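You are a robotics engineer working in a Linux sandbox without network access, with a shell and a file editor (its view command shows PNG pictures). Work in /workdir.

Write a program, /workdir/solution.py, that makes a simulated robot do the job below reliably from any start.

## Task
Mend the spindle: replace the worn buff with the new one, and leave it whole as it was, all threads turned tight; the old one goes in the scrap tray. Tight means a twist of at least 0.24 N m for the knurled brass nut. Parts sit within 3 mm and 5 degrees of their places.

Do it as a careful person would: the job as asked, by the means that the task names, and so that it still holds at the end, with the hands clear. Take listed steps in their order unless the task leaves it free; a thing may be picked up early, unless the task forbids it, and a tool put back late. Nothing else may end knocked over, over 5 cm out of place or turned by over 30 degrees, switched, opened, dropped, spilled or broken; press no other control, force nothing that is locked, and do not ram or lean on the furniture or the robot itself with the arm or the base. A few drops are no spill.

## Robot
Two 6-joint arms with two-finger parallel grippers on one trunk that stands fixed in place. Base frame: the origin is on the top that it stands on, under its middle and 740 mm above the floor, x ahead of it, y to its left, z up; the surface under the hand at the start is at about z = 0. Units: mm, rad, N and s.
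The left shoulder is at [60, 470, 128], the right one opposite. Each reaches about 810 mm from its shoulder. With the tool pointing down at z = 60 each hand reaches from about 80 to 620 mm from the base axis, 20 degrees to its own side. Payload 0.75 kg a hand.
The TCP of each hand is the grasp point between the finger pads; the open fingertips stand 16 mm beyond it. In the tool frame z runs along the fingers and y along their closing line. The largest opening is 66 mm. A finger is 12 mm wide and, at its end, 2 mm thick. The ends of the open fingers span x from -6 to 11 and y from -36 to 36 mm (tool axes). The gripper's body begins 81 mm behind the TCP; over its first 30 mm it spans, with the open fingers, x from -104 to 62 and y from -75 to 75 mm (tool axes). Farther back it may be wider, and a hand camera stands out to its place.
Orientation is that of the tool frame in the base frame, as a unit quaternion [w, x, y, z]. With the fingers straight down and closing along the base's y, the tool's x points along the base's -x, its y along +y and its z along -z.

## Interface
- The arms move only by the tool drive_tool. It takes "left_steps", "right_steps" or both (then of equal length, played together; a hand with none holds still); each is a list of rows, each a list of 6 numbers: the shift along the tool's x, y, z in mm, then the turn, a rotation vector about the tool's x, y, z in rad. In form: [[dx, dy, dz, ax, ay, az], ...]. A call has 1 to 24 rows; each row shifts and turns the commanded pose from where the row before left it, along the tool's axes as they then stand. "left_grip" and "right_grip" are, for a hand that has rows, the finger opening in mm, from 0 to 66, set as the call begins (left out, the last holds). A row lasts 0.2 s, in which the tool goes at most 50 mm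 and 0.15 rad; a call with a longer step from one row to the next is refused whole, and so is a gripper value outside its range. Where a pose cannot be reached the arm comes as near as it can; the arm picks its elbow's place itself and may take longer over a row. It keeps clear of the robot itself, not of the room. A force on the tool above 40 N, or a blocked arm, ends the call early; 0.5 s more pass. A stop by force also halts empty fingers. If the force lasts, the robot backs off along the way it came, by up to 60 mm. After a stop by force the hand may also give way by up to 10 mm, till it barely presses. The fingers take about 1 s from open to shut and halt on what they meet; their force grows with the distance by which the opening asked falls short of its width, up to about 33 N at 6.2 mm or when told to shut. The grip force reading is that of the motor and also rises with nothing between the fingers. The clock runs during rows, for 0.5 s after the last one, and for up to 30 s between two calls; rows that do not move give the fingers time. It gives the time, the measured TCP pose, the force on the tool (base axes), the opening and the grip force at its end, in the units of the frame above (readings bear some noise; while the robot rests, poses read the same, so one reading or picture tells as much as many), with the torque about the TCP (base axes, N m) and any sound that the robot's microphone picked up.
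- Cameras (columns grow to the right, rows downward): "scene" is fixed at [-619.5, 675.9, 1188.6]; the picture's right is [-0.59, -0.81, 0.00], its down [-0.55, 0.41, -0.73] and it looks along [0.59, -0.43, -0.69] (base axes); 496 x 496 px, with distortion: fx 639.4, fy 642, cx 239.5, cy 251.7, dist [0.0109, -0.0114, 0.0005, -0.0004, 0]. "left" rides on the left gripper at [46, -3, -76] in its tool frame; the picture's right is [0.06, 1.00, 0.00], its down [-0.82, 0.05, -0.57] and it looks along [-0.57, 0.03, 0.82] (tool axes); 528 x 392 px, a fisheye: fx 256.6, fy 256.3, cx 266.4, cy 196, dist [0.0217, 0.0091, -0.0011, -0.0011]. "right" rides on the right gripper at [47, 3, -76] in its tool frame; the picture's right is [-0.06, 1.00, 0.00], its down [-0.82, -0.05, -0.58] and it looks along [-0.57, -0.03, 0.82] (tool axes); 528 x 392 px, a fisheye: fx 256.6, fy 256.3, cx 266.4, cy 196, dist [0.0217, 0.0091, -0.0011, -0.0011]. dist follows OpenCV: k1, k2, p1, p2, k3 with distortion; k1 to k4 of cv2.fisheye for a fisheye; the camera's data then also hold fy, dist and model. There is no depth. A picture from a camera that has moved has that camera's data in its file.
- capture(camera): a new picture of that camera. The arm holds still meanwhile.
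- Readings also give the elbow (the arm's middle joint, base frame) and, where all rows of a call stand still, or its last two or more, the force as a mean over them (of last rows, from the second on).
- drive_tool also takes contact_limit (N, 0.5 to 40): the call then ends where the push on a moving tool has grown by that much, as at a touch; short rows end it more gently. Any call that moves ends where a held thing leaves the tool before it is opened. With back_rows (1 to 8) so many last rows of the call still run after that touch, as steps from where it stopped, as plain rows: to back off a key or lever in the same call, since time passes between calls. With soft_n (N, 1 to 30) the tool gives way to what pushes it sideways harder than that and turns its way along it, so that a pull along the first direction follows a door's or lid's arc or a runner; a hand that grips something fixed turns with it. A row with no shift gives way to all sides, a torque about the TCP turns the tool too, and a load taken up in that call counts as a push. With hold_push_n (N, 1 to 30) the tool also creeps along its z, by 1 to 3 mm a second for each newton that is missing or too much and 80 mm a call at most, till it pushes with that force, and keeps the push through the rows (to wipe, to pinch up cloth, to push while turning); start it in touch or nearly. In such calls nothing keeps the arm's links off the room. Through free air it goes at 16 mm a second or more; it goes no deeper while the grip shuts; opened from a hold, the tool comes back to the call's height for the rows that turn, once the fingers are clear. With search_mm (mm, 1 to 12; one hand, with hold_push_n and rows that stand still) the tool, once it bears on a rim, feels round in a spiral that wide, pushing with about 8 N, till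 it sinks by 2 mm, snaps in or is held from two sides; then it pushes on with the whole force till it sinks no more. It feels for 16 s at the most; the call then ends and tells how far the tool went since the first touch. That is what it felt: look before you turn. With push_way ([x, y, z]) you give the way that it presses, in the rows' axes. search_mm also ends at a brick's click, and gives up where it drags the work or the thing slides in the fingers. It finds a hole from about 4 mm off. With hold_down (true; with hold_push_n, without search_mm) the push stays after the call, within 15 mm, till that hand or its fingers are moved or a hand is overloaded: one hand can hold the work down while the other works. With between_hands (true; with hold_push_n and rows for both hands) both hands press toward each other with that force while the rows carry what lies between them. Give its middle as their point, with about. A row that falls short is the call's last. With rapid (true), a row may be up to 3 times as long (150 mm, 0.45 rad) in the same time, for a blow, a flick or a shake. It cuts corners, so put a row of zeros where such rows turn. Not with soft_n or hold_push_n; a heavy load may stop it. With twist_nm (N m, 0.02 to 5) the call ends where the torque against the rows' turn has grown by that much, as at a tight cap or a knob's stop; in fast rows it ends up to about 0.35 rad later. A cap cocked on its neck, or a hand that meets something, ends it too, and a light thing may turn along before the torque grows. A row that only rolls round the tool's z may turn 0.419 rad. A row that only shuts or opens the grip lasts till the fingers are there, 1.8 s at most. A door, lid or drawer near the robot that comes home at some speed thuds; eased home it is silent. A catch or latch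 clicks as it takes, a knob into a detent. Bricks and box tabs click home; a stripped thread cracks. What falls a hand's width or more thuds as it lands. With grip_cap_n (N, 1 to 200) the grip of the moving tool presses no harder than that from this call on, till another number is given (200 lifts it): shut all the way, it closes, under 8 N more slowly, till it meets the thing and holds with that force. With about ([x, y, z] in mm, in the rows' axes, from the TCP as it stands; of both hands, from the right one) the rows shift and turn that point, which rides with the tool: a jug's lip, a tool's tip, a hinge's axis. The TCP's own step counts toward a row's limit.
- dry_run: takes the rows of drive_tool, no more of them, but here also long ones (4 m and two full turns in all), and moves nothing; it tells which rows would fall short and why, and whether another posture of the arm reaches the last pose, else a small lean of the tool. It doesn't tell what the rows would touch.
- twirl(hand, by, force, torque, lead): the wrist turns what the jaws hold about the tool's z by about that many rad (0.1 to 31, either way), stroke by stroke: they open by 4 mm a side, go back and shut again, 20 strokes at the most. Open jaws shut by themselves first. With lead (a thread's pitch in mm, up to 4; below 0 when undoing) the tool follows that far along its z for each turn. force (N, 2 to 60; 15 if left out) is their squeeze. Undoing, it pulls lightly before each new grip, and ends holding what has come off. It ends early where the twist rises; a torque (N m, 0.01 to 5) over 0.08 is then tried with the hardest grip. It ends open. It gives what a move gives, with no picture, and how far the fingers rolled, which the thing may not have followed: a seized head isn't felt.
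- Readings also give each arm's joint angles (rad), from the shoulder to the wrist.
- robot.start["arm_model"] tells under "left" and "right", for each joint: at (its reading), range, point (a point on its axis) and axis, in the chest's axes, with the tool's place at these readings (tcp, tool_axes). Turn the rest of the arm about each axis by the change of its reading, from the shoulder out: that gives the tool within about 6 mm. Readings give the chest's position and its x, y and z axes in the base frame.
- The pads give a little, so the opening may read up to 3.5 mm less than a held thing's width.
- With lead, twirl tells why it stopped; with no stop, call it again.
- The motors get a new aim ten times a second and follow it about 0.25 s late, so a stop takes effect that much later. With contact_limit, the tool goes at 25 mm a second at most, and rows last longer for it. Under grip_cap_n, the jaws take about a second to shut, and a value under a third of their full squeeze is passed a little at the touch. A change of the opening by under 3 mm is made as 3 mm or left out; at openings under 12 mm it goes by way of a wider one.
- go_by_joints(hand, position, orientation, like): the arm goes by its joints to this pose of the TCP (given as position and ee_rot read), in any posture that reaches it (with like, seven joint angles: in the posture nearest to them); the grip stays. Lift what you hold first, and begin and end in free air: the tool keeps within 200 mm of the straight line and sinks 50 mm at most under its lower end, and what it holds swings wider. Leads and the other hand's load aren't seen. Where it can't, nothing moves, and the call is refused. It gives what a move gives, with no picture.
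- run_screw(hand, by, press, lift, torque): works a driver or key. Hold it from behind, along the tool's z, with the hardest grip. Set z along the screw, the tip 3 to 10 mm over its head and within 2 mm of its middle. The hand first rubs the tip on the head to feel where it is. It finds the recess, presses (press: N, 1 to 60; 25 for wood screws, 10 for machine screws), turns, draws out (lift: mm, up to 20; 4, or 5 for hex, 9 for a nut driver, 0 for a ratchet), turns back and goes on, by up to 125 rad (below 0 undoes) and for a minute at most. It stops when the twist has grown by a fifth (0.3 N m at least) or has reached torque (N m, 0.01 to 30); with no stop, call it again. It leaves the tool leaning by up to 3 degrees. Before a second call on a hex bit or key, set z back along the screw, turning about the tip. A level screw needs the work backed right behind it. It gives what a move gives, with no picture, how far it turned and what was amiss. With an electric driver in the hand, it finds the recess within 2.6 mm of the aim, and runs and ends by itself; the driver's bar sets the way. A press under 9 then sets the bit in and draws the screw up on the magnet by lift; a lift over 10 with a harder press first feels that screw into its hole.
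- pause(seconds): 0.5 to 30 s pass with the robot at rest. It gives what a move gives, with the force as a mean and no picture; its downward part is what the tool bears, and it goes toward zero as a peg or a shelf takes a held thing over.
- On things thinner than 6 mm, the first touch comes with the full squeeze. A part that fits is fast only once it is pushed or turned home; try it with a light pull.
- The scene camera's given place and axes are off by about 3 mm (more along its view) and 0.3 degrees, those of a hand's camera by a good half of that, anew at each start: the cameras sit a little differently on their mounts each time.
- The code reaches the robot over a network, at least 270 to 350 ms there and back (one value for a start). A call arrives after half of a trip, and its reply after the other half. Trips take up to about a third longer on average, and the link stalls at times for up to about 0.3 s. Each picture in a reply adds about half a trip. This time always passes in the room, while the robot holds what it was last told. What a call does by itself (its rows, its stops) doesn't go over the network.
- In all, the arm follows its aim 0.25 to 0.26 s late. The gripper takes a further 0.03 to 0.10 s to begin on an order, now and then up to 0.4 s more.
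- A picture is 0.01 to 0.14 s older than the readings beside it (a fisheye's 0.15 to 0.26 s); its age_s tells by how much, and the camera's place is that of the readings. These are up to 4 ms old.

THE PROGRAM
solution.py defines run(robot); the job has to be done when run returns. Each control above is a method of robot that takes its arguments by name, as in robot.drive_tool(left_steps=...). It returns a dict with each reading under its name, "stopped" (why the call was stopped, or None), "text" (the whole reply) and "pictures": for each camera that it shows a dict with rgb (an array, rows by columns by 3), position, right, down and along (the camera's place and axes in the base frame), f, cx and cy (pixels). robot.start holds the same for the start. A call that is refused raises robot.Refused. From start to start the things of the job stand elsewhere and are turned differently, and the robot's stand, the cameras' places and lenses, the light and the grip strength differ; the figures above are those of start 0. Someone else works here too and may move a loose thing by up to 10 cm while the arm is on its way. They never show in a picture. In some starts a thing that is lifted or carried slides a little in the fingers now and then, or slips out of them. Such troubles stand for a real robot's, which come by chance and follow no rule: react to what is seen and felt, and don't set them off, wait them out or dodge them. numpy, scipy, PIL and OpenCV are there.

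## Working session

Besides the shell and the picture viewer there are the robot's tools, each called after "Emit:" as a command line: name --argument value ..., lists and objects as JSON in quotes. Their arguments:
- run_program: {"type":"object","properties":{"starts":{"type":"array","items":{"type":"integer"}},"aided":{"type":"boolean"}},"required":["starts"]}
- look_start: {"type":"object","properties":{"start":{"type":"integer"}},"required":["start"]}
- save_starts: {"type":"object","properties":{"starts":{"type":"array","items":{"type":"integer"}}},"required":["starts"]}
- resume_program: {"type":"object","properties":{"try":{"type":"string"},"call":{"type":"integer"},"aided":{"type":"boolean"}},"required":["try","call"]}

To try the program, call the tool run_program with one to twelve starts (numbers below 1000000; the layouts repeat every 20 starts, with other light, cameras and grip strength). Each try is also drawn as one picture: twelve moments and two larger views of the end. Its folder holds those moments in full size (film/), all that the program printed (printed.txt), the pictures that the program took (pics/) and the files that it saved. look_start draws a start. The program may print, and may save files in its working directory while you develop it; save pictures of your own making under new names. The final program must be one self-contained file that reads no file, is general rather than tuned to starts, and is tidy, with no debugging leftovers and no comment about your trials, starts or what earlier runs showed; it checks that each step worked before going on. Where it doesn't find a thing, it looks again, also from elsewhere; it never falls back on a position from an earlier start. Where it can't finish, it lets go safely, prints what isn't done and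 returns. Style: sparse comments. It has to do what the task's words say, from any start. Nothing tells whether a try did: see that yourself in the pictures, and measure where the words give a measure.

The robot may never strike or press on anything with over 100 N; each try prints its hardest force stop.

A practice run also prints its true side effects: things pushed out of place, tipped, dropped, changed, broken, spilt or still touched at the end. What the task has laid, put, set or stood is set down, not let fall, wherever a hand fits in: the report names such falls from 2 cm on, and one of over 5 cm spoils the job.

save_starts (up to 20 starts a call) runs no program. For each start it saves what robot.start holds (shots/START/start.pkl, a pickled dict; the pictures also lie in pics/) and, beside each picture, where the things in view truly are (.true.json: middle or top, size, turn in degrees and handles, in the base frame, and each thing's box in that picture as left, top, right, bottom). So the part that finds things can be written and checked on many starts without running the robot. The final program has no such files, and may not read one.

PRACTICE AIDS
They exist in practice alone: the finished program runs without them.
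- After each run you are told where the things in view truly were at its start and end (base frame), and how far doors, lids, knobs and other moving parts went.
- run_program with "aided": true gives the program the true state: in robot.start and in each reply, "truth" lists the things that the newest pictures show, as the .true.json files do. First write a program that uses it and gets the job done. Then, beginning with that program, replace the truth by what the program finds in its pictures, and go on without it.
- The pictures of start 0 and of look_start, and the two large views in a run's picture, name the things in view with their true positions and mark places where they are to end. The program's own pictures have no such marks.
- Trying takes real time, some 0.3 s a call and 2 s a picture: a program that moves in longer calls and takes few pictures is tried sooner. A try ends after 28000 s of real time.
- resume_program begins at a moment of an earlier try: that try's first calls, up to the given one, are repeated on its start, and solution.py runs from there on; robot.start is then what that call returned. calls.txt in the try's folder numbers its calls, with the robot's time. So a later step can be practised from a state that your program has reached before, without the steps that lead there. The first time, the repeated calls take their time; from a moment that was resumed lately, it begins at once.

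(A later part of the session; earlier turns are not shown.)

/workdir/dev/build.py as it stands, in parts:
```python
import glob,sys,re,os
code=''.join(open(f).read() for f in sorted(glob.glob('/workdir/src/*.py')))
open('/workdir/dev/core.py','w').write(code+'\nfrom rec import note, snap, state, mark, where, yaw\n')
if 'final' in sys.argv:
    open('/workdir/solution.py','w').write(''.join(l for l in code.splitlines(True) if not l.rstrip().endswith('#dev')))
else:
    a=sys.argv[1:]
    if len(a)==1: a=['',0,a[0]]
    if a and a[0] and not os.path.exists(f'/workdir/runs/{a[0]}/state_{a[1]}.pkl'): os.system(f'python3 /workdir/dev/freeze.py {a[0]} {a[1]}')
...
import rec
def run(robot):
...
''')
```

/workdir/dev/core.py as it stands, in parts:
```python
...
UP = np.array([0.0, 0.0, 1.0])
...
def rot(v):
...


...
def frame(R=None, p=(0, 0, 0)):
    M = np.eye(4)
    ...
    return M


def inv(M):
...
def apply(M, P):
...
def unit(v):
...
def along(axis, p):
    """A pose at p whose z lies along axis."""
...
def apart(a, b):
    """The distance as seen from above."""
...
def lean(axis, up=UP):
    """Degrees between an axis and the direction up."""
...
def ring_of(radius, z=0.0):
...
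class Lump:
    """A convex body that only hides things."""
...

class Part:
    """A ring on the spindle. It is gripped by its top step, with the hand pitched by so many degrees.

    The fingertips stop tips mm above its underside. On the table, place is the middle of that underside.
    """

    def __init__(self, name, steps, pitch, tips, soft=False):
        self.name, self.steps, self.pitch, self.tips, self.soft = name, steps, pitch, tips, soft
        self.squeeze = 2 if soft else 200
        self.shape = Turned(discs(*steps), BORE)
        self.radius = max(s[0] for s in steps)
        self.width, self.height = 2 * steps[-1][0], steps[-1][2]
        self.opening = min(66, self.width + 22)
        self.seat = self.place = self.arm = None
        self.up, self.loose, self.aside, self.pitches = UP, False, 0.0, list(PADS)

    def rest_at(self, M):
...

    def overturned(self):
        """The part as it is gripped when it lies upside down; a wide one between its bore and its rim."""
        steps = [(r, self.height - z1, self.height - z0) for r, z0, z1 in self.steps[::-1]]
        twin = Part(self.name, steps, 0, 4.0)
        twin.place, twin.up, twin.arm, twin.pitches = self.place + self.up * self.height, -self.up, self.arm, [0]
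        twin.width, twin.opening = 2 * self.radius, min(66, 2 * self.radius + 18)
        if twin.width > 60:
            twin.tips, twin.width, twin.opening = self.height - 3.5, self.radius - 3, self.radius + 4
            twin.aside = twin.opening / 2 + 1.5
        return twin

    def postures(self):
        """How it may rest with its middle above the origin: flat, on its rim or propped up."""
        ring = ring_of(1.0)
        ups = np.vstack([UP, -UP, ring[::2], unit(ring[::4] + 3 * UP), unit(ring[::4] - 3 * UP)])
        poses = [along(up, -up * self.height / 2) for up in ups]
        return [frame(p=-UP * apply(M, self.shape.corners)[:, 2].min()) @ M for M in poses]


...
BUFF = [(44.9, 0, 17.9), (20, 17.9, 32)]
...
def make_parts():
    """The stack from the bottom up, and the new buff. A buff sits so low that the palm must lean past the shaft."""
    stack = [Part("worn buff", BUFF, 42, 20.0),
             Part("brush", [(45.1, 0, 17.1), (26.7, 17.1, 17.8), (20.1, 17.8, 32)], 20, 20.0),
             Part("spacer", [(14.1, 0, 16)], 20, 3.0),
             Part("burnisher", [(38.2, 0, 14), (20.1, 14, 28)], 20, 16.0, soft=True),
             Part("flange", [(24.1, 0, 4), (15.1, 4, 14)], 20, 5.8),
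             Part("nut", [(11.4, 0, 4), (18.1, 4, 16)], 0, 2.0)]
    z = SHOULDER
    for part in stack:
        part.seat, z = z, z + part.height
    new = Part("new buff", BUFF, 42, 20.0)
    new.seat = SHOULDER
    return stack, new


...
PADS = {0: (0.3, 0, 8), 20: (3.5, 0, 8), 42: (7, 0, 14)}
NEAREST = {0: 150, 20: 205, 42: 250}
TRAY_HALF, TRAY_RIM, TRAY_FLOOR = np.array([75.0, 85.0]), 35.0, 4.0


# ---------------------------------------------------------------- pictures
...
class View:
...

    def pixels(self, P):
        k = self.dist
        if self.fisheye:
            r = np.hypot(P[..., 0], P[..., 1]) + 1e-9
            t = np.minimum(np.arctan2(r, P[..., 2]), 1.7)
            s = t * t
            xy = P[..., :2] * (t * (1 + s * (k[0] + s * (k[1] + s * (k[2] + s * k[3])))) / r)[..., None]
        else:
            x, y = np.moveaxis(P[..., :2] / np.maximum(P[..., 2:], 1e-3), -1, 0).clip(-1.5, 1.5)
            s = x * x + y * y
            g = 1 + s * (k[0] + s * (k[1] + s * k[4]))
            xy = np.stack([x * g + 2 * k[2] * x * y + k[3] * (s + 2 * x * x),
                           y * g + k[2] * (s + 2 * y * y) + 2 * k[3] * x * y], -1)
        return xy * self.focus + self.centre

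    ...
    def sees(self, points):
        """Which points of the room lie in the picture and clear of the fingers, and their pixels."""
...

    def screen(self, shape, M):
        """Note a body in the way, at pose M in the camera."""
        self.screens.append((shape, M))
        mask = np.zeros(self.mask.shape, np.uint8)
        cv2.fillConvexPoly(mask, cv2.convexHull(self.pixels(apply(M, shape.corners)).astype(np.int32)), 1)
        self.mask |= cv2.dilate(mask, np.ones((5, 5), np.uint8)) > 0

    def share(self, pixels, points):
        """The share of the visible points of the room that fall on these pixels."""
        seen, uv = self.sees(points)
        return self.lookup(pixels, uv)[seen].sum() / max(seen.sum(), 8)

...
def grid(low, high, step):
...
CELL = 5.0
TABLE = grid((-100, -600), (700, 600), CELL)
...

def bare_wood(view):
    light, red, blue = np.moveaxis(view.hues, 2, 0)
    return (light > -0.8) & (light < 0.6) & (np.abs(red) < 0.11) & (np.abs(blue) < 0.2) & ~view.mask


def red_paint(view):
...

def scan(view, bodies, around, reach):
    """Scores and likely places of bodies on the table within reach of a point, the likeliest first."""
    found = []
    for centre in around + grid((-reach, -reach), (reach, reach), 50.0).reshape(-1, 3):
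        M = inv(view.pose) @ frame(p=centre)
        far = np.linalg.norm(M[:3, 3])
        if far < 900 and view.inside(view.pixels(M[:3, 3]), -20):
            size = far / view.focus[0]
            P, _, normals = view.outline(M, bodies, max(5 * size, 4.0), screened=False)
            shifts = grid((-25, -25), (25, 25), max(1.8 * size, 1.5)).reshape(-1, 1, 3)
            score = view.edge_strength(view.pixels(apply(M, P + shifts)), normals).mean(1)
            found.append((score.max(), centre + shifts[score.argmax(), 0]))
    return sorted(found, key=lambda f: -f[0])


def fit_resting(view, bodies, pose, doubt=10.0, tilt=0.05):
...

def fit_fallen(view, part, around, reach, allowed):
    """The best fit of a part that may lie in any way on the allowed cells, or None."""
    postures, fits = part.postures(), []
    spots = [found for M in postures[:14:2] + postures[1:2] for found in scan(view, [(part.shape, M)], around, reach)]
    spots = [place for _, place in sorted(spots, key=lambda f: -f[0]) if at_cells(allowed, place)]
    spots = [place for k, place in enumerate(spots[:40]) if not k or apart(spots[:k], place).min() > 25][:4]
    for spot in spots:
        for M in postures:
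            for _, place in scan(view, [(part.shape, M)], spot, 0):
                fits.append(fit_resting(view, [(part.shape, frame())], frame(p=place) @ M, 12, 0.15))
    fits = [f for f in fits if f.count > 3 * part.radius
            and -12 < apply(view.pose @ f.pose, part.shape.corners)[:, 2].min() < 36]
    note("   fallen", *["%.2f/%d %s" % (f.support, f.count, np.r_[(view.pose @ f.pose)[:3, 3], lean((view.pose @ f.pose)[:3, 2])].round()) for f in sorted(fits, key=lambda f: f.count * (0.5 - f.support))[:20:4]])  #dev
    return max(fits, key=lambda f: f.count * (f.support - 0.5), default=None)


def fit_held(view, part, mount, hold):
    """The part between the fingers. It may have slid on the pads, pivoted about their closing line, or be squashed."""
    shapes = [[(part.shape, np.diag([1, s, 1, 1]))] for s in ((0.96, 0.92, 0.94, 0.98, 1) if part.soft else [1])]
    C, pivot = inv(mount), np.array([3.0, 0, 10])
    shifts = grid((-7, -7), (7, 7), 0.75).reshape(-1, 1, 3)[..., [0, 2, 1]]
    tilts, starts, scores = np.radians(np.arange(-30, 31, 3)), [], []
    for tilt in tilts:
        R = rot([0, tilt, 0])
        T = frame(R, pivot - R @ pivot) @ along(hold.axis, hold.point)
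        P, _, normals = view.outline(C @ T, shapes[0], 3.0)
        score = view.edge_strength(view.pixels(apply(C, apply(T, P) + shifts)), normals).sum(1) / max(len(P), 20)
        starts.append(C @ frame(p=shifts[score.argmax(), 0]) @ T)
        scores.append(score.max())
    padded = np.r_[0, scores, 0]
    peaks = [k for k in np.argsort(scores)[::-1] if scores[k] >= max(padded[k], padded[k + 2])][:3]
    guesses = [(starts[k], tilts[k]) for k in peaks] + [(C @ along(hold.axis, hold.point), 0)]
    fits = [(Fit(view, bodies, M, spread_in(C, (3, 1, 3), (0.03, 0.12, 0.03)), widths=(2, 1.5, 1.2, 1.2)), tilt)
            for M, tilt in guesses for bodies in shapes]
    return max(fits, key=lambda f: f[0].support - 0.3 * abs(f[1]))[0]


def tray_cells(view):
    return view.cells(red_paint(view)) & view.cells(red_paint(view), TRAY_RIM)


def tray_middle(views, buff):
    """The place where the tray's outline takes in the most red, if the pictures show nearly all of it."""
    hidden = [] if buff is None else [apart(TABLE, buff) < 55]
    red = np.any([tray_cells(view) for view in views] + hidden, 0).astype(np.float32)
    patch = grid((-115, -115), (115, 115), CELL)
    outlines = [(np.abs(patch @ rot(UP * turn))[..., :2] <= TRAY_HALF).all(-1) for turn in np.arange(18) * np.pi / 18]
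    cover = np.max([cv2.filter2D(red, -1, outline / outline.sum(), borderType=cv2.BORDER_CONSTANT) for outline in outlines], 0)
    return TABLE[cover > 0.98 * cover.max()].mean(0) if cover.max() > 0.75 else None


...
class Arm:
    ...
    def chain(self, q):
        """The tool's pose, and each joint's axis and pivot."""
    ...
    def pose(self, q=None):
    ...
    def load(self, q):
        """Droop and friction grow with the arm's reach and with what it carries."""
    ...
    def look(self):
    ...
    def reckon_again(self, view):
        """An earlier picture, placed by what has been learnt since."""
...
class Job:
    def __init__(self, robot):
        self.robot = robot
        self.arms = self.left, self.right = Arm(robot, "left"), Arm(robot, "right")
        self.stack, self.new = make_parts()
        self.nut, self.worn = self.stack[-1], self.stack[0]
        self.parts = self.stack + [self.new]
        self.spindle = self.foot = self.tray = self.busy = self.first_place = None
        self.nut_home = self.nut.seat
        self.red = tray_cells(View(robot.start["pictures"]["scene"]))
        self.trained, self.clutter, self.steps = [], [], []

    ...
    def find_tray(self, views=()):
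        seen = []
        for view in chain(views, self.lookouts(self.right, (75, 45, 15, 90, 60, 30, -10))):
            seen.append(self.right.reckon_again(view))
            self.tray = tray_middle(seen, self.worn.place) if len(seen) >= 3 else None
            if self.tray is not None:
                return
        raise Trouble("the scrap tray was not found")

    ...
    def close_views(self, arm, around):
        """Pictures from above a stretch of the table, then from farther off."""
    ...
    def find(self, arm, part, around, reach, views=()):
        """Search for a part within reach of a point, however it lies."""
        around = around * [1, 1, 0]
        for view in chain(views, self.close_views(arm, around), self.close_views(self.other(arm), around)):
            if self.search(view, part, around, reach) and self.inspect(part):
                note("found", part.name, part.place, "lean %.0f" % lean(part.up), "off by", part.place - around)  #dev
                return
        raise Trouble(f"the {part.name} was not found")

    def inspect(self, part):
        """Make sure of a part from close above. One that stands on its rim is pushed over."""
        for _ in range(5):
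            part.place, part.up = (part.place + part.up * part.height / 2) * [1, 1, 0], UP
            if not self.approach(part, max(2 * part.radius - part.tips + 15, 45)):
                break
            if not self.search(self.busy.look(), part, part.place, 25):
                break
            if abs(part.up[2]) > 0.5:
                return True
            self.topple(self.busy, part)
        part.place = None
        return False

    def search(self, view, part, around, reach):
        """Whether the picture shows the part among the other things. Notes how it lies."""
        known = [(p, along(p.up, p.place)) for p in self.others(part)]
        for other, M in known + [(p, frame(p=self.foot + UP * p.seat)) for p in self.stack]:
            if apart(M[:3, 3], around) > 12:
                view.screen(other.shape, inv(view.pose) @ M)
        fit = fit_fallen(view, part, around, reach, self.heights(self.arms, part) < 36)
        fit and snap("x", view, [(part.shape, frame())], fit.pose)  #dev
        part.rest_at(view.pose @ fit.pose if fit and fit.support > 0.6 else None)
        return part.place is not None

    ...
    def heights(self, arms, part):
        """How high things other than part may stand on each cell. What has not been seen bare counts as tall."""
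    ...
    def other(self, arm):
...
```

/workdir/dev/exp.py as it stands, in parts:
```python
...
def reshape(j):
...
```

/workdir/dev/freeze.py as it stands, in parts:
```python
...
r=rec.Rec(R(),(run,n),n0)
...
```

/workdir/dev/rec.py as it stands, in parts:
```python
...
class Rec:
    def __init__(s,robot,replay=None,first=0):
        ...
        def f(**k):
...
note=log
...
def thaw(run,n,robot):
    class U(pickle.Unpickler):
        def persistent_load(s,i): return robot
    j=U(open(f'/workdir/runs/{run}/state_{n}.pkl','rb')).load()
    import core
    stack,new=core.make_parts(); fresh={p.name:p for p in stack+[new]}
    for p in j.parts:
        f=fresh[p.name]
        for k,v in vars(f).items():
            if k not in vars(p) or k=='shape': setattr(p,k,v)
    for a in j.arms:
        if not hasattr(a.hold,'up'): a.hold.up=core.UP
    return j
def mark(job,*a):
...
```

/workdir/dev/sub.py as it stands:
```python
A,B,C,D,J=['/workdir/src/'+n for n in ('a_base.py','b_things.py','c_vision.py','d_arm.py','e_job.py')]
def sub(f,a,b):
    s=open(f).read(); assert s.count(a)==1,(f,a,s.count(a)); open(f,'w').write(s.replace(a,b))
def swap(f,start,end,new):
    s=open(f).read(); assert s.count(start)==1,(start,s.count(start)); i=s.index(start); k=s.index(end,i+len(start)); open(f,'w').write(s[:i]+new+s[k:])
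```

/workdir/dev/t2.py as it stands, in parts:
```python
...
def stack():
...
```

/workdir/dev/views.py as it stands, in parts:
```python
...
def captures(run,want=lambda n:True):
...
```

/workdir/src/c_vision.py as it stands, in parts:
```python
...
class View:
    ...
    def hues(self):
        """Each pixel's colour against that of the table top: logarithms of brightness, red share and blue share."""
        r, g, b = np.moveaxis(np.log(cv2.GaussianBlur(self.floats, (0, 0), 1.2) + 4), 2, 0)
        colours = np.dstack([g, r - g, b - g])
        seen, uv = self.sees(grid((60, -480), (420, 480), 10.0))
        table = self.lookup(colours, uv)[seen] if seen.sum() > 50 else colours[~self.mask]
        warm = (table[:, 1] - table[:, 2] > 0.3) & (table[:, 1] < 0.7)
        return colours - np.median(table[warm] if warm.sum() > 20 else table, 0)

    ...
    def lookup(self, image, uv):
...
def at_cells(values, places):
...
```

```bash
cd /workdir && cp -r src src_029 && python3 - <<'E'
import sys; sys.path.insert(0,'dev')
from sub import *
# colours
sub(B,'''class Part:
    """A ring on the spindle.''','''# Colours against the table top: ranges of the logarithms of brightness, red share and blue share.
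WOOD = (-0.8, 0.6), (-0.11, 0.11), (-0.2, 0.2)
RED = (-9, 9), (0.45, 9), (-0.1, 9)
YELLOW = (-2, 2), (-0.1, 0.4), (-9, -0.22)
GREY = (-2, 2), (-0.27, -0.05), (0.1, 0.38)
COPPER = (-2, 2), (0.1, 0.42), (-0.35, 0.12)


class Part:
    """A ring on the spindle.''')
sub(B,'''    def __init__(self, name, steps, pitch, tips, soft=False):
        self.name, self.steps, self.pitch, self.tips, self.soft = name, steps, pitch, tips, soft
''','''    def __init__(self, name, paint, steps, pitch, tips, soft=False):
        self.name, self.paint, self.steps, self.pitch, self.tips, self.soft = name, paint, steps, pitch, tips, soft
''')
sub(B,'''        self.up, self.loose, self.aside, self.pitches = UP, False, 0.0, list(PADS)
''','''        self.up, self.loose, self.pitches = UP, False, list(PADS)
''')
swap(B,'    def overturned(self):','    def postures','''    def overturned(self):
        """The part as it is gripped when it lies upside down: across its width or, if too wide, by its rim."""
        steps = [(r, self.height - z1, self.height - z0) for r, z0, z1 in self.steps[::-1]]
        twin = Part(self.name, self.paint, steps, 0, 4.0)
        twin.place, twin.up, twin.arm, twin.pitches = self.place + self.up * self.height, -self.up, self.arm, [0]
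        twin.width, twin.opening = 2 * self.radius, min(66, 2 * self.radius + 18)
        if twin.width > 60:
            twin.pitch, twin.width, twin.opening = RIM_PITCH, self.steps[0][2], 48
        return twin

''')
for a,b in (('"worn buff", BUFF','"worn buff", GREY, BUFF'),('"brush", [','"brush", COPPER, ['),('"spacer", [','"spacer", RED, ['),('"burnisher", [','"burnisher", YELLOW, ['),('"flange", [','"flange", GREY, ['),('"nut", [','"nut", YELLOW, ['),('"new buff", BUFF','"new buff", GREY, BUFF')): sub(B,a,b)
sub(B,'NEAREST = {0: 150, 20: 205, 42: 250}\n','RIM_PITCH = 57\nNEAREST = {0: 150, 20: 205, 42: 250, RIM_PITCH: 340}\n')
swap(C,'def bare_wood(view)','def scan(','')
sub(C,'''    def pixels(self, P):
''','''    def painted(self, colour):
        low, high = np.transpose(colour)
        return ((self.hues > low) & (self.hues < high)).all(-1) & ~self.mask

    def pixels(self, P):
''')
swap(C,'    def screen(self','    def share(','''    def cover(self, P):
        """The pixels within the outline of points in the camera's frame."""
        mask = np.zeros(self.mask.shape, np.uint8)
        cv2.fillConvexPoly(mask, cv2.convexHull(self.pixels(P).astype(np.int32)), 1)
        return mask

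    def screen(self, shape, M):
        """Note a body in the way, at pose M in the camera."""
        self.screens.append((shape, M))
        self.mask |= cv2.dilate(self.cover(apply(M, shape.corners)), np.ones((5, 5), np.uint8)) > 0

''')
sub(C,'return view.cells(red_paint(view)) & view.cells(red_paint(view), TRAY_RIM)','return view.cells(view.painted(RED)) & view.cells(view.painted(RED), TRAY_RIM)')
s=open(J).read().replace('bare_wood(view)','view.painted(WOOD)'); open(J,'w').write(s)
swap(C,'def fit_fallen(','def fit_held(','''def blots(view, part, allowed):
    """Allowed cells where the part's colour stands out from its surroundings, the likeliest first."""
    cells = view.cells(view.painted(part.paint), part.height / 2).astype(np.float32)
    near, wide = (cv2.GaussianBlur(cells, (0, 0), k * part.radius / CELL) for k in (0.6, 1.5))
    score = (near - wide) * allowed
    peaks = (score == cv2.dilate(score, np.ones((9, 9)))) & (score > 0.1)
    return TABLE[peaks][np.argsort(-score[peaks])]


def colour_match(view, part, M):
    """The share of the part's colour within its outline at pose M, and just outside it."""
    corners, middle = apply(M, part.shape.corners), apply(M, UP * part.height / 2)
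    inner, rim, outer = (view.cover(middle + (corners - middle) * k) > 0 for k in (1, 1.2, 1.6))
    paint = view.painted(part.paint)
    return [paint[zone].sum() / max((zone & ~view.mask).sum(), 20) for zone in (inner, outer & ~rim)]


def fit_fallen(view, part, allowed):
    """The best fit of a part that may lie in any way on the allowed cells, or None."""
    fits = []
    for blot in blots(view, part, allowed)[:5]:
        for M in part.postures():
            for _, place in scan(view, [(part.shape, M)], blot, 0):
                fits.append(fit_resting(view, [(part.shape, frame())], frame(p=place) @ M, 12, 0.15))
    fits = [f for f in fits if f.support > 0.55 and f.count > 3 * part.radius
            and -10 < apply(view.pose @ f.pose, part.shape.corners)[:, 2].min() < 36]
    fits.sort(key=lambda f: f.count * (0.5 - f.support))
    view.fits = [(f, *colour_match(view, part, f.pose)) for f in fits]  #dev
    note("   fallen", *["%.2f/%d %s %.2f/%.2f" % (f.support, f.count, np.r_[(view.pose @ f.pose)[:3, 3], lean((view.pose @ f.pose)[:3, 2])].round(), i, o) for f, i, o in view.fits[:12:4]])  #dev
    for fit in fits:
        inside, outside = colour_match(view, part, fit.pose)
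        if inside > 0.4 and outside < 0.2:
            return fit
    return None


''')
sub(J,'fit = fit_fallen(view, part, around, reach, self.heights(self.arms, part) < 36)','fit = fit_fallen(view, part, (self.heights(self.arms, part) < 36) & (apart(TABLE, around) < reach))')
sub(J,'if fit and fit.support > 0.6 else None)','if fit else None)')
sub(J,'self.search(self.busy.look(), part, part.place, 25)','self.search(self.busy.look(), part, part.place, 50)')
E
python3 dev/build.py; cat > dev/t24.py <<'E'
from views import *
import time
rows=[]
for d in [x for p in sys.argv[2:] for x in sorted(glob.glob('/workdir/runs/'+p))]:
    run=d.split('/')[-1]; want={}; part=None; cnt=0
    for l in open(d+'/trace.txt'):
        n=int(l[1:].split()[0])
        m=re.search(r'== (?:dropped )?(nut|flange|burnisher|spacer|brush|new buff|worn buff)',l)
        if m and m[1]!=part: part=m[1]; cnt=0
        if 'fallen' in l and part:
            cnt+=1
            if cnt<=14: want[n]=part
    for n,job,arm,view,truth in captures(run,lambda n:n in want):
        p=[q for q in job.parts if q.name==want[n]][0]
        if p in job.stack: job.stack.remove(p)
        for q in job.parts:
            if q is not p and q not in job.stack and q.name in truth and truth[q.name][1] in (0,180):
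                q.up=UP*(1 if truth[q.name][1]==0 else -1); q.place=truth[q.name][0]-q.up*q.height/2
        t0=time.time(); ok=job.search(view,p,np.array([200.,0,0]),450)
        c,t=truth.get(p.name,(None,None))
        def err(M):
            if c is None: return 999,999
            l=lean(M[:3,2]); 
            return np.linalg.norm(apply(M,UP*p.height/2)-c), min(abs(l-t),abs(180-l-t)) if p.name=='spacer' else abs(l-t)
        vis=c is not None and view.sees(c+ring_of(p.radius*.7))[0].mean()
        e=err(along(p.up,p.place)) if ok else None
        rows.append((run,n,p.name,vis,t,e,[(f.support,f.count,i,o,*err(view.pose@f.pose),*(view.pose@f.pose)[:3,3]) for f,i,o in view.fits],time.time()-t0))
pickle.dump(rows,open(sys.argv[1],'wb'))
E
cat > dev/t25.py <<'E'
import pickle,sys,collections,numpy as np
rows=[r for f in ('/tmp/a.pkl','/tmp/b.pkl') for r in pickle.load(open(f,'rb'))]
C=collections.defaultdict(collections.Counter); bad=[]
for run,n,name,vis,t,e,fits,dt in rows:
    k='none' if e is None and vis<.6 else 'MISS' if e is None else 'FALSE' if e[0]>35 else 'TILT' if e[1]>15 else 'ok'
    C[name][k]+=1
    if k.isupper():
        good=[f for f in fits if f[4]<25 and f[5]<15]
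        pick=[f for f in fits if e and abs(f[4]-e[0])<.01]
        fmt=lambda f:'%.2f/%d %.2f/%.2f e%d/%d (%d %d %d)'%f
        bad.append(f'{k} {run[9:]}@{n} {name} vis{vis:.1f} t{t} | {fmt(pick[0]) if pick else ""} | {fmt(good[0]) if good else ""}')
for k,v in C.items(): print(k,dict(v))
print('time',np.mean([r[-1] for r in rows]),max(r[-1] for r in rows))
print('\n'.join(sorted(bad)[:int(sys.argv[1])]))
E
sed -i 's/^    return j$/    for a in j.arms:\n        if not hasattr(a.hold,"side"): a.hold.side=np.array([0,1.,0])\n    return j/' dev/rec.py
cd dev; (OMP_NUM_THREADS=1 python3 t24.py /tmp/a.pkl '029_start[04]' '029_start1' '029_start16' & OMP_NUM_THREADS=1 python3 t24.py /tmp/b.pkl '029_start[67]' '029_start1[79]'; wait); python3 t25.py 70
```

```text
nut {'ok': 28, 'TILT': 3, 'none': 18, 'MISS': 2, 'FALSE': 8}
flange {'ok': 15, 'FALSE': 14, 'none': 1}
burnisher {'ok': 47, 'FALSE': 29, 'none': 13, 'MISS': 8, 'TILT': 1}
spacer {'FALSE': 10, 'MISS': 7, 'none': 54, 'ok': 13, 'TILT': 2}
brush {'ok': 24, 'MISS': 7, 'TILT': 5, 'none': 10, 'FALSE': 14}
time 1.3020174453208397 3.1788675785064697
FALSE 0@372 spacer vis0.0 t90 | 0.63/89 0.85/0.14 e379/4 (360 -280 14) | 
FALSE 0@442 spacer vis0.5 t90 | 0.75/112 0.46/0.17 e232/16 (196 -414 13) | 
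FALSE 16@1017 brush vis0.0 tNone | 0.95/200 0.64/0.00 e999/999 (107 52 31) | 
FALSE 16@1023 brush vis0.0 tNone | 0.97/173 0.63/0.00 e999/999 (107 52 31) | 
FALSE 16@282 burnisher vis0.0 tNone | 0.86/211 0.95/0.00 e999/999 (95 43 25) | 
FALSE 16@287 burnisher vis0.0 tNone | 0.96/166 0.98/0.00 e999/999 (95 43 27) | 
FALSE 16@307 burnisher vis0.0 tNone | 1.00/178 0.96/0.00 e999/999 (94 44 27) | 
FALSE 16@316 burnisher vis0.0 tNone | 0.87/214 0.94/0.00 e999/999 (94 43 26) | 
FALSE 16@324 burnisher vis0.0 tNone | 0.84/213 0.96/0.00 e999/999 (94 43 25) | 
FALSE 16@332 burnisher vis0.0 tNone | 0.78/195 0.94/0.00 e999/999 (94 43 27) | 
FALSE 16@340 burnisher vis0.0 tNone | 0.89/217 0.90/0.00 e999/999 (94 43 25) | 
FALSE 16@348 burnisher vis0.0 tNone | 0.83/217 0.91/0.00 e999/999 (94 45 27) | 
FALSE 16@783 spacer vis0.7 t180 | 0.86/111 0.57/0.19 e340/74 (193 -361 15) | 0.93/83 0.72/0.00 e2/0 (45 -53 15)
FALSE 16@875 brush vis0.0 tNone | 0.70/491 0.66/0.00 e999/999 (122 80 11) | 
FALSE 16@880 brush vis0.0 tNone | 0.98/165 0.63/0.00 e999/999 (120 80 30) | 
FALSE 16@949 brush vis0.0 tNone | 0.98/149 0.64/0.00 e999/999 (106 49 31) | 
FALSE 16@955 brush vis0.0 tNone | 0.97/167 0.63/0.00 e999/999 (107 49 30) | 
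FALSE 17@306 burnisher vis0.8 t143 | 0.61/175 0.42/0.00 e295/8 (466 66 31) | 
FALSE 19@174 flange vis0.0 tNone | 0.86/143 0.98/0.00 e999/999 (189 61 11) | 
FALSE 19@179 flange vis0.0 tNone | 0.83/137 0.92/0.00 e999/999 (189 61 12) | 
FALSE 19@714 spacer vis1.0 t90 | 0.75/110 0.72/0.19 e97/1 (166 -240 20) | 0.69/110 0.97/0.67 e22/0 (163 -134 14)
FALSE 19@735 spacer vis1.0 t90 | 0.64/110 0.75/0.20 e111/1 (171 -263 14) | 
FALSE 1@1009 spacer vis0.0 tNone | 0.90/74 0.88/0.14 e999/999 (194 -226 19) | 
FALSE 1@1014 spacer vis0.0 tNone | 0.86/110 0.00/0.27 e999/999 (343 -235 14) | 
FALSE 1@1018 spacer vis0.0 tNone | 0.87/112 0.49/0.23 e999/999 (201 -379 17) | 
FALSE 1@1026 spacer vis0.0 tNone | 0.94/81 0.00/0.44 e999/999 (262 -247 14) | 
FALSE 1@1039 spacer vis0.0 tNone | 0.60/91 0.84/0.19 e999/999 (359 -219 19) | 
FALSE 1@1147 brush vis0.0 tNone | 0.97/153 0.63/0.00 e999/999 (278 159 30) | 
FALSE 1@1153 brush vis0.0 tNone | 0.92/166 0.63/0.00 e999/999 (278 160 30) | 
FALSE 1@1173 brush vis0.0 tNone | 0.96/154 0.63/0.00 e999/999 (273 154 30) | 
FALSE 1@1179 brush vis0.0 tNone | 0.95/165 0.63/0.00 e999/999 (273 154 30) | 
FALSE 1@1269 brush vis0.0 tNone | 0.92/169 0.63/0.00 e999/999 (240 141 31) | 
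FALSE 1@1275 brush vis0.0 tNone | 0.96/165 0.63/0.00 e999/999 (240 141 30) | 
FALSE 1@198 nut vis0.6 t90 | 0.70/122 0.53/0.00 e611/75 (580 193 6) | 
FALSE 1@343 flange vis0.0 tNone | 0.93/143 0.96/0.00 e999/999 (163 -19 12) | 
FALSE 1@350 flange vis0.0 tNone | 0.94/131 0.94/0.00 e999/999 (163 -20 14) | 
FALSE 1@372 flange vis0.0 tNone | 0.99/133 0.95/0.00 e999/999 (163 -18 13) | 
FALSE 1@383 flange vis0.0 tNone | 0.94/117 0.95/0.00 e999/999 (163 -19 14) | 
FALSE 1@405 flange vis0.0 tNone | 0.99/134 0.95/0.00 e999/999 (163 -19 13) | 
FALSE 1@415 flange vis0.0 tNone | 0.94/124 0.95/0.00 e999/999 (163 -19 14) | 
FALSE 1@437 flange vis0.0 tNone | 0.99/133 0.95/0.00 e999/999 (163 -18 13) | 
FALSE 1@447 flange vis0.0 tNone | 0.93/127 0.94/0.00 e999/999 (163 -20 14) | 
FALSE 1@470 flange vis0.0 tNone | 0.99/133 0.95/0.00 e999/999 (163 -18 13) | 
FALSE 1@480 flange vis0.0 tNone | 0.94/124 0.95/0.00 e999/999 (163 -19 14) | 
FALSE 1@503 flange vis0.0 tNone | 0.99/134 0.95/0.00 e999/999 (162 -18 13) | 
FALSE 1@513 flange vis0.0 tNone | 0.94/133 0.94/0.00 e999/999 (162 -20 14) | 
FALSE 1@646 burnisher vis0.0 tNone | 0.85/203 0.98/0.00 e999/999 (153 -23 26) | 
FALSE 1@651 burnisher vis0.0 tNone | 0.96/172 0.99/0.00 e999/999 (152 -22 28) | 
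FALSE 1@671 burnisher vis0.0 tNone | 1.00/154 0.99/0.00 e999/999 (142 -24 28) | 
FALSE 1@677 burnisher vis0.0 tNone | 0.95/188 0.98/0.00 e999/999 (142 -24 27) | 
FALSE 1@723 burnisher vis0.0 tNone | 1.00/174 0.99/0.00 e999/999 (141 -23 28) | 
FALSE 1@729 burnisher vis0.0 tNone | 0.97/184 0.98/0.00 e999/999 (142 -23 28) | 
FALSE 1@776 burnisher vis0.0 tNone | 1.00/154 0.98/0.00 e999/999 (154 -27 27) | 
FALSE 1@783 burnisher vis0.0 tNone | 0.96/179 0.98/0.00 e999/999 (154 -25 27) | 
FALSE 4@345 burnisher vis0.0 tNone | 0.95/176 0.98/0.01 e999/999 (154 40 27) | 
FALSE 4@351 burnisher vis0.0 tNone | 0.98/181 0.97/0.00 e999/999 (155 39 27) | 
FALSE 4@370 burnisher vis0.0 tNone | 0.99/176 0.99/0.02 e999/999 (152 39 27) | 
FALSE 4@376 burnisher vis0.0 tNone | 0.98/170 0.98/0.00 e999/999 (153 39 27) | 
FALSE 4@396 burnisher vis0.0 tNone | 1.00/154 0.99/0.02 e999/999 (141 36 27) | 
FALSE 4@402 burnisher vis0.0 tNone | 0.95/175 0.98/0.00 e999/999 (142 36 27) | 
FALSE 6@133 nut vis0.0 t90 | 0.61/182 0.61/0.19 e257/74 (434 209 23) | 
FALSE 6@137 nut vis0.0 t90 | 0.63/125 0.48/0.00 e333/66 (561 187 6) | 
FALSE 6@475 burnisher vis0.0 tNone | 0.86/212 0.97/0.00 e999/999 (180 -46 24) | 
FALSE 6@480 burnisher vis0.0 tNone | 0.96/171 0.98/0.00 e999/999 (180 -45 25) | 
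FALSE 6@551 burnisher vis0.0 tNone | 0.99/176 0.95/0.00 e999/999 (180 -59 26) | 
FALSE 6@559 burnisher vis0.0 tNone | 0.97/173 0.98/0.00 e999/999 (177 -56 24) | 
FALSE 6@978 brush vis0.0 tNone | 0.88/474 0.61/0.00 e999/999 (221 -120 -2) | 
FALSE 6@983 brush vis0.0 tNone | 0.96/152 0.56/0.00 e999/999 (220 -119 -2) | 
FALSE 7@131 nut vis0.0 t90 | 0.57/117 0.42/0.04 e525/6 (523 242 16) | 
FALSE 7@144 nut vis0.0 t90 | 0.69/92 0.42/0.06 e508/3 (526 223 22) | 
numpy/_core/fromnumeric.py:3860: RuntimeWarning: Mean of empty slice.
  return _methods._mean(a, axis=axis, dtype=dtype,
numpy/_core/_methods.py:136: RuntimeWarning: invalid value encountered in divide
  ret = um.true_divide(
```

```bash
cd /workdir && python3 - <<'E'
import sys; sys.path.insert(0,'dev')
from sub import *
swap(C,'def tray_middle(','XXXX' ,'') if False else None
s=open(C).read(); i=s.index('def tray_middle(')
open(C,'w').write(s[:i]+'''def tray_pose(views, buff):
    """The pose at which the tray's outline takes in the most red, if the pictures show nearly all of it."""
    hidden = [] if buff is None else [apart(TABLE, buff) < 55]
    red = np.any([tray_cells(view) for view in views] + hidden, 0).astype(np.float32)
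    patch, turns = grid((-115, -115), (115, 115), CELL), [rot(UP * k * np.pi / 36) for k in range(36)]
    outlines = [(np.abs(patch @ turn)[..., :2] <= TRAY_HALF).all(-1) for turn in turns]
    covers = np.array([cv2.filter2D(red, -1, o / o.sum(), borderType=cv2.BORDER_CONSTANT) for o in outlines])
    middle = TABLE[covers.max(0) > 0.98 * covers.max()].mean(0)
    return frame(turns[covers.max((1, 2)).argmax()], middle) if covers.max() > 0.75 else None
''')
sub(B,'TRAY_HALF, TRAY_RIM, TRAY_FLOOR = np.array([75.0, 85.0]), 35.0, 4.0\n','''TRAY_HALF, TRAY_RIM, TRAY_FLOOR = np.array([75.0, 85.0]), 35.0, 4.0
TRAY = Lump([(x, y, z) for x in (-79, 79) for y in (-89, 89) for z in (0, TRAY_RIM)])
''')
sub(J,'''            self.tray = tray_middle(seen, self.worn.place) if len(seen) >= 3 else None
            if self.tray is not None:
                return
''','''            M = tray_pose(seen, self.worn.place) if len(seen) >= 3 else None
            if M is not None:
                self.tray_pose, self.tray = M, M[:3, 3]
                return
''')
sub(J,'self.spindle = self.foot = self.tray = self.busy','self.spindle = self.foot = self.tray_pose = self.tray = self.busy')
sub(J,'''        fit = fit_fallen(view, part,''','''        if part.paint == RED:
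            view.screen(TRAY, inv(view.pose) @ self.tray_pose)
        fit = fit_fallen(view, part,''')
sub(C,'if inside > 0.4 and outside < 0.2:','if inside > 0.45 and outside < 0.15:')
sub(C,'fits = [f for f in fits if f.support > 0.55 and','fits = [f for f in fits if f.support > 0.58 and')
sub('/workdir/dev/rec.py','''    return j
''','''    if not hasattr(j,'tray_pose'): j.tray_pose=core.tray_pose([j.right.reckon_again(v) for v in j.right.views[:3]],None)
    return j
''')
sub('/workdir/dev/t25.py',"    C[name][k]+=1","    if k=='FALSE' and t is None and fits[0][0]>.7 and fits[0][3]<.03: k='ok?'\n    if k[:2]=='ok': I[name].append([f[2] for f in fits if abs(f[4]-e[0])<.01][0])\n    C[name][k]+=1")
sub('/workdir/dev/t25.py',"bad=[]","bad=[]; I=collections.defaultdict(list)")
sub('/workdir/dev/t25.py',"print(k,dict(v))","print(k,dict(v),np.percentile(I[k],[0,10,50]).round(2))")
E
python3 dev/build.py; cd dev; (OMP_NUM_THREADS=1 python3 -W ignore t24.py /tmp/a.pkl '029_start[04]' '029_start1' '029_start16' '026_start2[1345]' & OMP_NUM_THREADS=1 python3 -W ignore t24.py /tmp/b.pkl '029_start[67]' '029_start1[79]'; wait); python3 t25.py 50
```

```text
Traceback (most recent call last):
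  File "/workdir/dev/t25.py", line 7, in <module>
    if k[:2]=='ok': I[name].append([f[2] for f in fits if abs(f[4]-e[0])<.01][0])
                                   ~~~~~~~~~~~~~~~~~~~~~~~~~~~~~~~~~~~~~~~~~~^^^
IndexError: list index out of range
```

```bash
cd /workdir/dev; sed -i 's/I\[name\].append(\[f\[2\] for f in fits if abs(f\[4\]-e\[0\])<.01\]\[0\])/I[name].append(min(fits,key=lambda f:abs(f[4]-e[0]))[2])/; s/pick=\[f for f in fits if e and abs(f\[4\]-e\[0\])<.01\]/pick=sorted([f for f in fits if e and f[2]>.45 and f[3]<.15],key=lambda f:abs(f[4]-e[0]))/' t25.py; python3 t25.py 50
```

```text
nut {'ok': 27, 'TILT': 3, 'none': 23, 'MISS': 2, 'FALSE': 4} [0.47 0.57 0.88]
flange {'ok': 15, 'ok?': 14, 'none': 1} [0.91 0.92 0.95]
burnisher {'ok': 47, 'ok?': 26, 'none': 14, 'FALSE': 1, 'MISS': 10} [0.48 0.93 0.98]
spacer {'none': 51, 'MISS': 9, 'FALSE': 11, 'ok': 14, 'ok?': 1} [0.15 0.66 0.82]
brush {'ok': 24, 'MISS': 7, 'none': 11, 'TILT': 4, 'ok?': 13, 'FALSE': 1} [0.49 0.58 0.63]
time 1.2389335646643653 3.2528369426727295
FALSE 0@420 spacer vis0.0 t90 | 0.96/50 0.73/0.14 e206/2 (193 -387 14) | 
FALSE 16@875 brush vis0.0 tNone | 0.70/491 0.66/0.00 e999/999 (122 80 11) | 
FALSE 19@687 spacer vis0.0 t90 | 0.69/52 0.50/0.00 e228/0 (436 -231 12) | 
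FALSE 19@699 spacer vis1.0 t90 | 0.63/69 0.84/0.08 e248/8 (417 -275 10) | 0.74/109 0.98/0.45 e3/1 (206 -149 14)
FALSE 19@755 spacer vis0.0 t90 | 0.93/68 0.88/0.15 e172/66 (271 -55 23) | 
FALSE 1@1009 spacer vis0.0 tNone | 0.90/73 0.78/0.05 e999/999 (194 -226 19) | 
FALSE 1@1026 spacer vis0.0 tNone | 0.79/113 0.46/0.12 e999/999 (278 -211 12) | 
FALSE 1@198 nut vis0.6 t90 | 0.70/122 0.53/0.00 e611/75 (580 193 6) | 
FALSE 1@952 spacer vis0.0 t90 | 0.88/56 0.53/0.00 e374/61 (334 -203 5) | 
FALSE 6@137 nut vis0.0 t90 | 0.63/125 0.48/0.00 e333/66 (561 187 6) | 
FALSE 6@702 spacer vis0.0 tNone | 0.64/51 0.93/0.15 e999/999 (347 -386 10) | 
FALSE 6@706 spacer vis0.0 tNone | 0.77/84 0.72/0.14 e999/999 (358 -396 3) | 
FALSE 6@721 spacer vis0.0 tNone | 0.94/82 0.73/0.11 e999/999 (367 -399 4) | 
FALSE 6@731 spacer vis0.0 tNone | 0.66/59 0.50/0.08 e999/999 (354 -394 11) | 
FALSE 7@156 nut vis0.0 t90 | 0.61/170 0.47/0.07 e531/83 (531 250 13) | 
FALSE 7@180 nut vis0.0 t90 | 0.70/161 0.46/0.08 e505/17 (519 207 22) | 
FALSE 7@611 burnisher vis0.0 t90 | 0.65/157 0.48/0.00 e444/0 (506 150 39) | 
MISS 0@380 spacer vis1.0 t90 |  | 0.92/112 0.30/0.00 e10/0 (-20 -326 8)
MISS 17@298 burnisher vis0.7 t143 |  | 
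MISS 17@303 burnisher vis0.8 t143 |  | 
MISS 17@306 burnisher vis0.8 t143 |  | 
MISS 17@311 burnisher vis0.8 t143 |  | 
MISS 17@313 burnisher vis0.8 t143 |  | 
MISS 17@315 burnisher vis0.8 t143 |  | 
MISS 17@343 burnisher vis0.8 t143 |  | 
MISS 17@347 burnisher vis0.8 t143 |  | 
MISS 17@525 spacer vis1.0 t44 |  | 
MISS 19@714 spacer vis1.0 t90 |  | 0.78/109 0.72/0.39 e5/3 (142 -149 9)
MISS 19@723 spacer vis1.0 t90 |  | 0.63/109 0.68/0.47 e1/0 (183 -155 11)
MISS 19@735 spacer vis1.0 t90 |  | 
MISS 19@748 spacer vis1.0 t90 |  | 
MISS 19@783 spacer vis1.0 t90 |  | 
MISS 19@798 spacer vis1.0 t90 |  | 
MISS 1@186 nut vis1.0 t90 |  | 
MISS 1@956 spacer vis1.0 t90 |  | 
MISS 4@1442 brush vis0.8 t139 |  | 
MISS 4@1444 brush vis0.8 t139 |  | 
MISS 4@1456 brush vis0.8 t139 |  | 
MISS 4@1466 brush vis0.8 t139 |  | 
MISS 4@1478 brush vis0.7 t139 |  | 
MISS 4@1486 brush vis0.8 t139 |  | 
MISS 4@1497 brush vis0.8 t139 |  | 
MISS 6@118 nut vis1.0 t90 |  | 
MISS 7@620 burnisher vis1.0 t178 |  | 
MISS 7@631 burnisher vis0.8 t161 |  | 
TILT 0@110 nut vis0.5 t0 | 0.94/80 0.94/0.00 e7/24 (145 22 -1) | 0.89/73 0.96/0.00 e2/9 (137 18 0)
TILT 1@100 nut vis0.6 t90 | 0.78/98 0.79/0.00 e1/17 (33 -71 18) | 0.59/132 0.59/0.00 e8/3 (40 -62 17)
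TILT 1@176 nut vis1.0 t90 | 0.68/147 0.69/0.02 e4/18 (34 -73 14) | 0.65/134 0.55/0.00 e3/2 (30 -70 18)
TILT 4@1454 brush vis0.8 t139 | 0.68/443 0.53/0.00 e12/98 (166 3 25) | 
TILT 7@778 brush vis1.0 t180 | 0.69/492 0.65/0.00 e11/177 (81 40 11) | 0.86/241 0.65/0.00 e3/0 (81 40 29)
```

```bash
cd /workdir && python3 - <<'E'
import sys; sys.path.insert(0,'dev')
from sub import *
s=open(C).read(); i=s.index('def tray_pose('); old=open('/workdir/src_029/c_vision.py').read()
open(C,'w').write(s[:i]+old[old.index('def tray_middle('):])
sub(B,'TRAY = Lump([(x, y, z) for x in (-79, 79) for y in (-89, 89) for z in (0, TRAY_RIM)])\n','')
sub(J,'''            M = tray_pose(seen, self.worn.place) if len(seen) >= 3 else None
            if M is not None:
                self.tray_pose, self.tray = M, M[:3, 3]
                return
''','''            self.tray = tray_middle(seen, self.worn.place) if len(seen) >= 3 else None
            if self.tray is not None:
                return
''')
sub(J,'self.tray_pose = self.tray = self.busy','self.tray = self.busy')
sub(J,'''        if part.paint == RED:
            view.screen(TRAY, inv(view.pose) @ self.tray_pose)
        fit = fit_fallen(view, part, (self.heights(self.arms, part) < 36) & (apart(TABLE, around) < reach))
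''','''        allowed = (self.heights(self.arms, part) < 36) & (apart(TABLE, around) < reach)
        for place, radius in [(self.tray, 125)] * (part.paint == RED) + [(place, 25) for place in decoys]:
            allowed &= apart(TABLE, place) > radius
        fit = fit_fallen(view, part, allowed)
''')
sub(J,'def search(self, view, part, around, reach):','def search(self, view, part, around, reach, decoys=()):')
sub(J,'''        around = around * [1, 1, 0]
        for view in chain(views, self.close_views(arm, around), self.close_views(self.other(arm), around)):
            if self.search(view, part, around, reach) and self.inspect(part):
                note("found", part.name, part.place, "lean %.0f" % lean(part.up), "off by", part.place - around)  #dev
                return
''','''        around, decoys = around * [1, 1, 0], []
        for view in chain(views, self.close_views(arm, around), self.close_views(self.other(arm), around)):
            if self.search(view, part, around, reach, decoys[-3:-1]):
                decoys.append(part.place)
                if self.inspect(part):
                    note("found", part.name, part.place, "lean %.0f" % lean(part.up), "off by", part.place - around)  #dev
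                    return
''')
sub('/workdir/dev/rec.py',"    if not hasattr(j,'tray_pose'): j.tray_pose=core.tray_pose([j.right.reckon_again(v) for v in j.right.views[:3]],None)\n","")
sub(C,'''    fits = [f for f in fits if f.support > 0.58 and f.count > 3 * part.radius
            and -10 < apply(view.pose @ f.pose, part.shape.corners)[:, 2].min() < 36]
    fits.sort(key=lambda f: f.count * (0.5 - f.support))
''','''    fits = [f for f in fits if f.support > 0.6 and f.count > 3 * part.radius
            and at_cells(allowed, apply(view.pose @ f.pose, UP * part.height / 2))
            and -10 < apply(view.pose @ f.pose, part.shape.corners)[:, 2].min() < 36]
    fits.sort(key=lambda f: f.count * (0.6 - f.support))
''')
sub(C,'outside < 0.15:','outside < 0.12:')
sub(B,'''        ups = np.vstack([UP, -UP, ring[::2], unit(ring[::4] + 3 * UP), unit(ring[::4] - 3 * UP)])
''','''        ups = np.vstack([UP, -UP, ring[::2]] + [unit(ring[k::4] + z * UP) for k, z in enumerate((3, -3, 1.2, -1.2))])
''')
sub(C,'''        table = self.lookup(colours, uv)[seen] if seen.sum() > 50 else colours[~self.mask]
''','''        table = self.lookup(colours, uv)[seen] if seen.sum() > 50 else colours.reshape(-1, 3)
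''')
E
python3 dev/build.py; cd dev; (OMP_NUM_THREADS=1 python3 -W ignore t24.py /tmp/a.pkl '029_start[04]' '029_start1' '029_start16' '026_start2[1345]' & OMP_NUM_THREADS=1 python3 -W ignore t24.py /tmp/b.pkl '029_start[67]' '029_start1[79]'; wait); python3 t25.py 50 | grep -v "MISS 19"
```

```text
nut {'ok': 25, 'TILT': 5, 'none': 23, 'MISS': 2, 'FALSE': 4} [0.47 0.59 0.89]
flange {'ok': 15, 'ok?': 14, 'none': 1} [0.91 0.92 0.95]
burnisher {'ok': 48, 'ok?': 26, 'none': 14, 'FALSE': 2, 'MISS': 8} [0.48 0.92 0.98]
spacer {'none': 60, 'MISS': 11, 'TILT': 1, 'ok': 13, 'FALSE': 1} [0.62 0.73 0.86]
brush {'ok': 30, 'MISS': 6, 'none': 10, 'ok?': 14} [0.49 0.56 0.63]
time 1.859361435200001 5.058500289916992
FALSE 17@347 burnisher vis0.8 t143 | 0.62/117 0.45/0.04 e252/104 (416 68 26) | 
FALSE 1@1009 spacer vis0.0 tNone | 0.92/71 0.89/0.15 e999/999 (191 -211 10) | 
FALSE 1@198 nut vis0.6 t90 | 0.68/148 0.60/0.11 e615/44 (592 189 24) | 
FALSE 6@137 nut vis0.0 t90 | 0.64/129 0.48/0.00 e332/61 (557 189 10) | 
FALSE 7@156 nut vis0.0 t90 | 0.63/151 0.46/0.06 e526/68 (528 241 17) | 
FALSE 7@180 nut vis0.0 t90 | 0.70/161 0.46/0.08 e505/17 (519 207 22) | 
FALSE 7@611 burnisher vis0.0 t90 | 0.62/154 0.47/0.00 e474/66 (526 152 13) | 
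MISS 0@380 spacer vis1.0 t90 |  | 0.92/112 0.30/0.00 e10/0 (-20 -326 8)
MISS 17@298 burnisher vis0.7 t143 |  | 0.88/203 0.33/0.00 e2/0 (197 -29 32)
MISS 17@303 burnisher vis0.8 t143 |  | 
MISS 17@306 burnisher vis0.8 t143 |  | 0.81/243 0.32/0.00 e3/0 (196 -29 31)
MISS 17@313 burnisher vis0.8 t143 |  | 
MISS 17@315 burnisher vis0.8 t143 |  | 0.85/239 0.34/0.00 e1/0 (198 -30 33)
MISS 17@343 burnisher vis0.8 t143 |  | 
MISS 1@186 nut vis1.0 t90 |  | 
MISS 1@956 spacer vis1.0 t90 |  | 
MISS 4@1442 brush vis0.8 t139 |  | 
MISS 4@1444 brush vis0.8 t139 |  | 
MISS 4@1456 brush vis0.8 t139 |  | 
MISS 4@1466 brush vis0.8 t139 |  | 
MISS 4@1486 brush vis0.8 t139 |  | 
MISS 4@1497 brush vis0.8 t139 |  | 
MISS 4@717 spacer vis1.0 t0 |  | 
MISS 6@118 nut vis1.0 t90 |  | 
MISS 7@620 burnisher vis1.0 t178 |  | 
MISS 7@631 burnisher vis0.8 t161 |  | 
TILT 0@110 nut vis0.5 t0 | 0.94/80 0.94/0.00 e7/24 (145 22 -1) | 0.89/73 0.96/0.00 e2/9 (137 18 0)
TILT 1@100 nut vis0.6 t90 | 0.85/81 0.66/0.00 e10/48 (23 -62 9) | 
TILT 1@176 nut vis1.0 t90 | 0.68/147 0.69/0.02 e4/18 (34 -73 14) | 0.65/134 0.55/0.00 e3/2 (30 -70 18)
TILT 4@681 spacer vis1.0 t0 | 0.75/111 0.63/0.10 e25/26 (639 -65 6) | 
TILT 6@129 nut vis0.6 t90 | 0.76/122 0.60/0.09 e17/33 (295 0 9) | 0.77/94 0.49/0.00 e13/0 (294 -15 18)
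TILT 6@191 nut vis1.0 t90 | 0.82/126 0.68/0.00 e23/27 (289 29 17) | 
```

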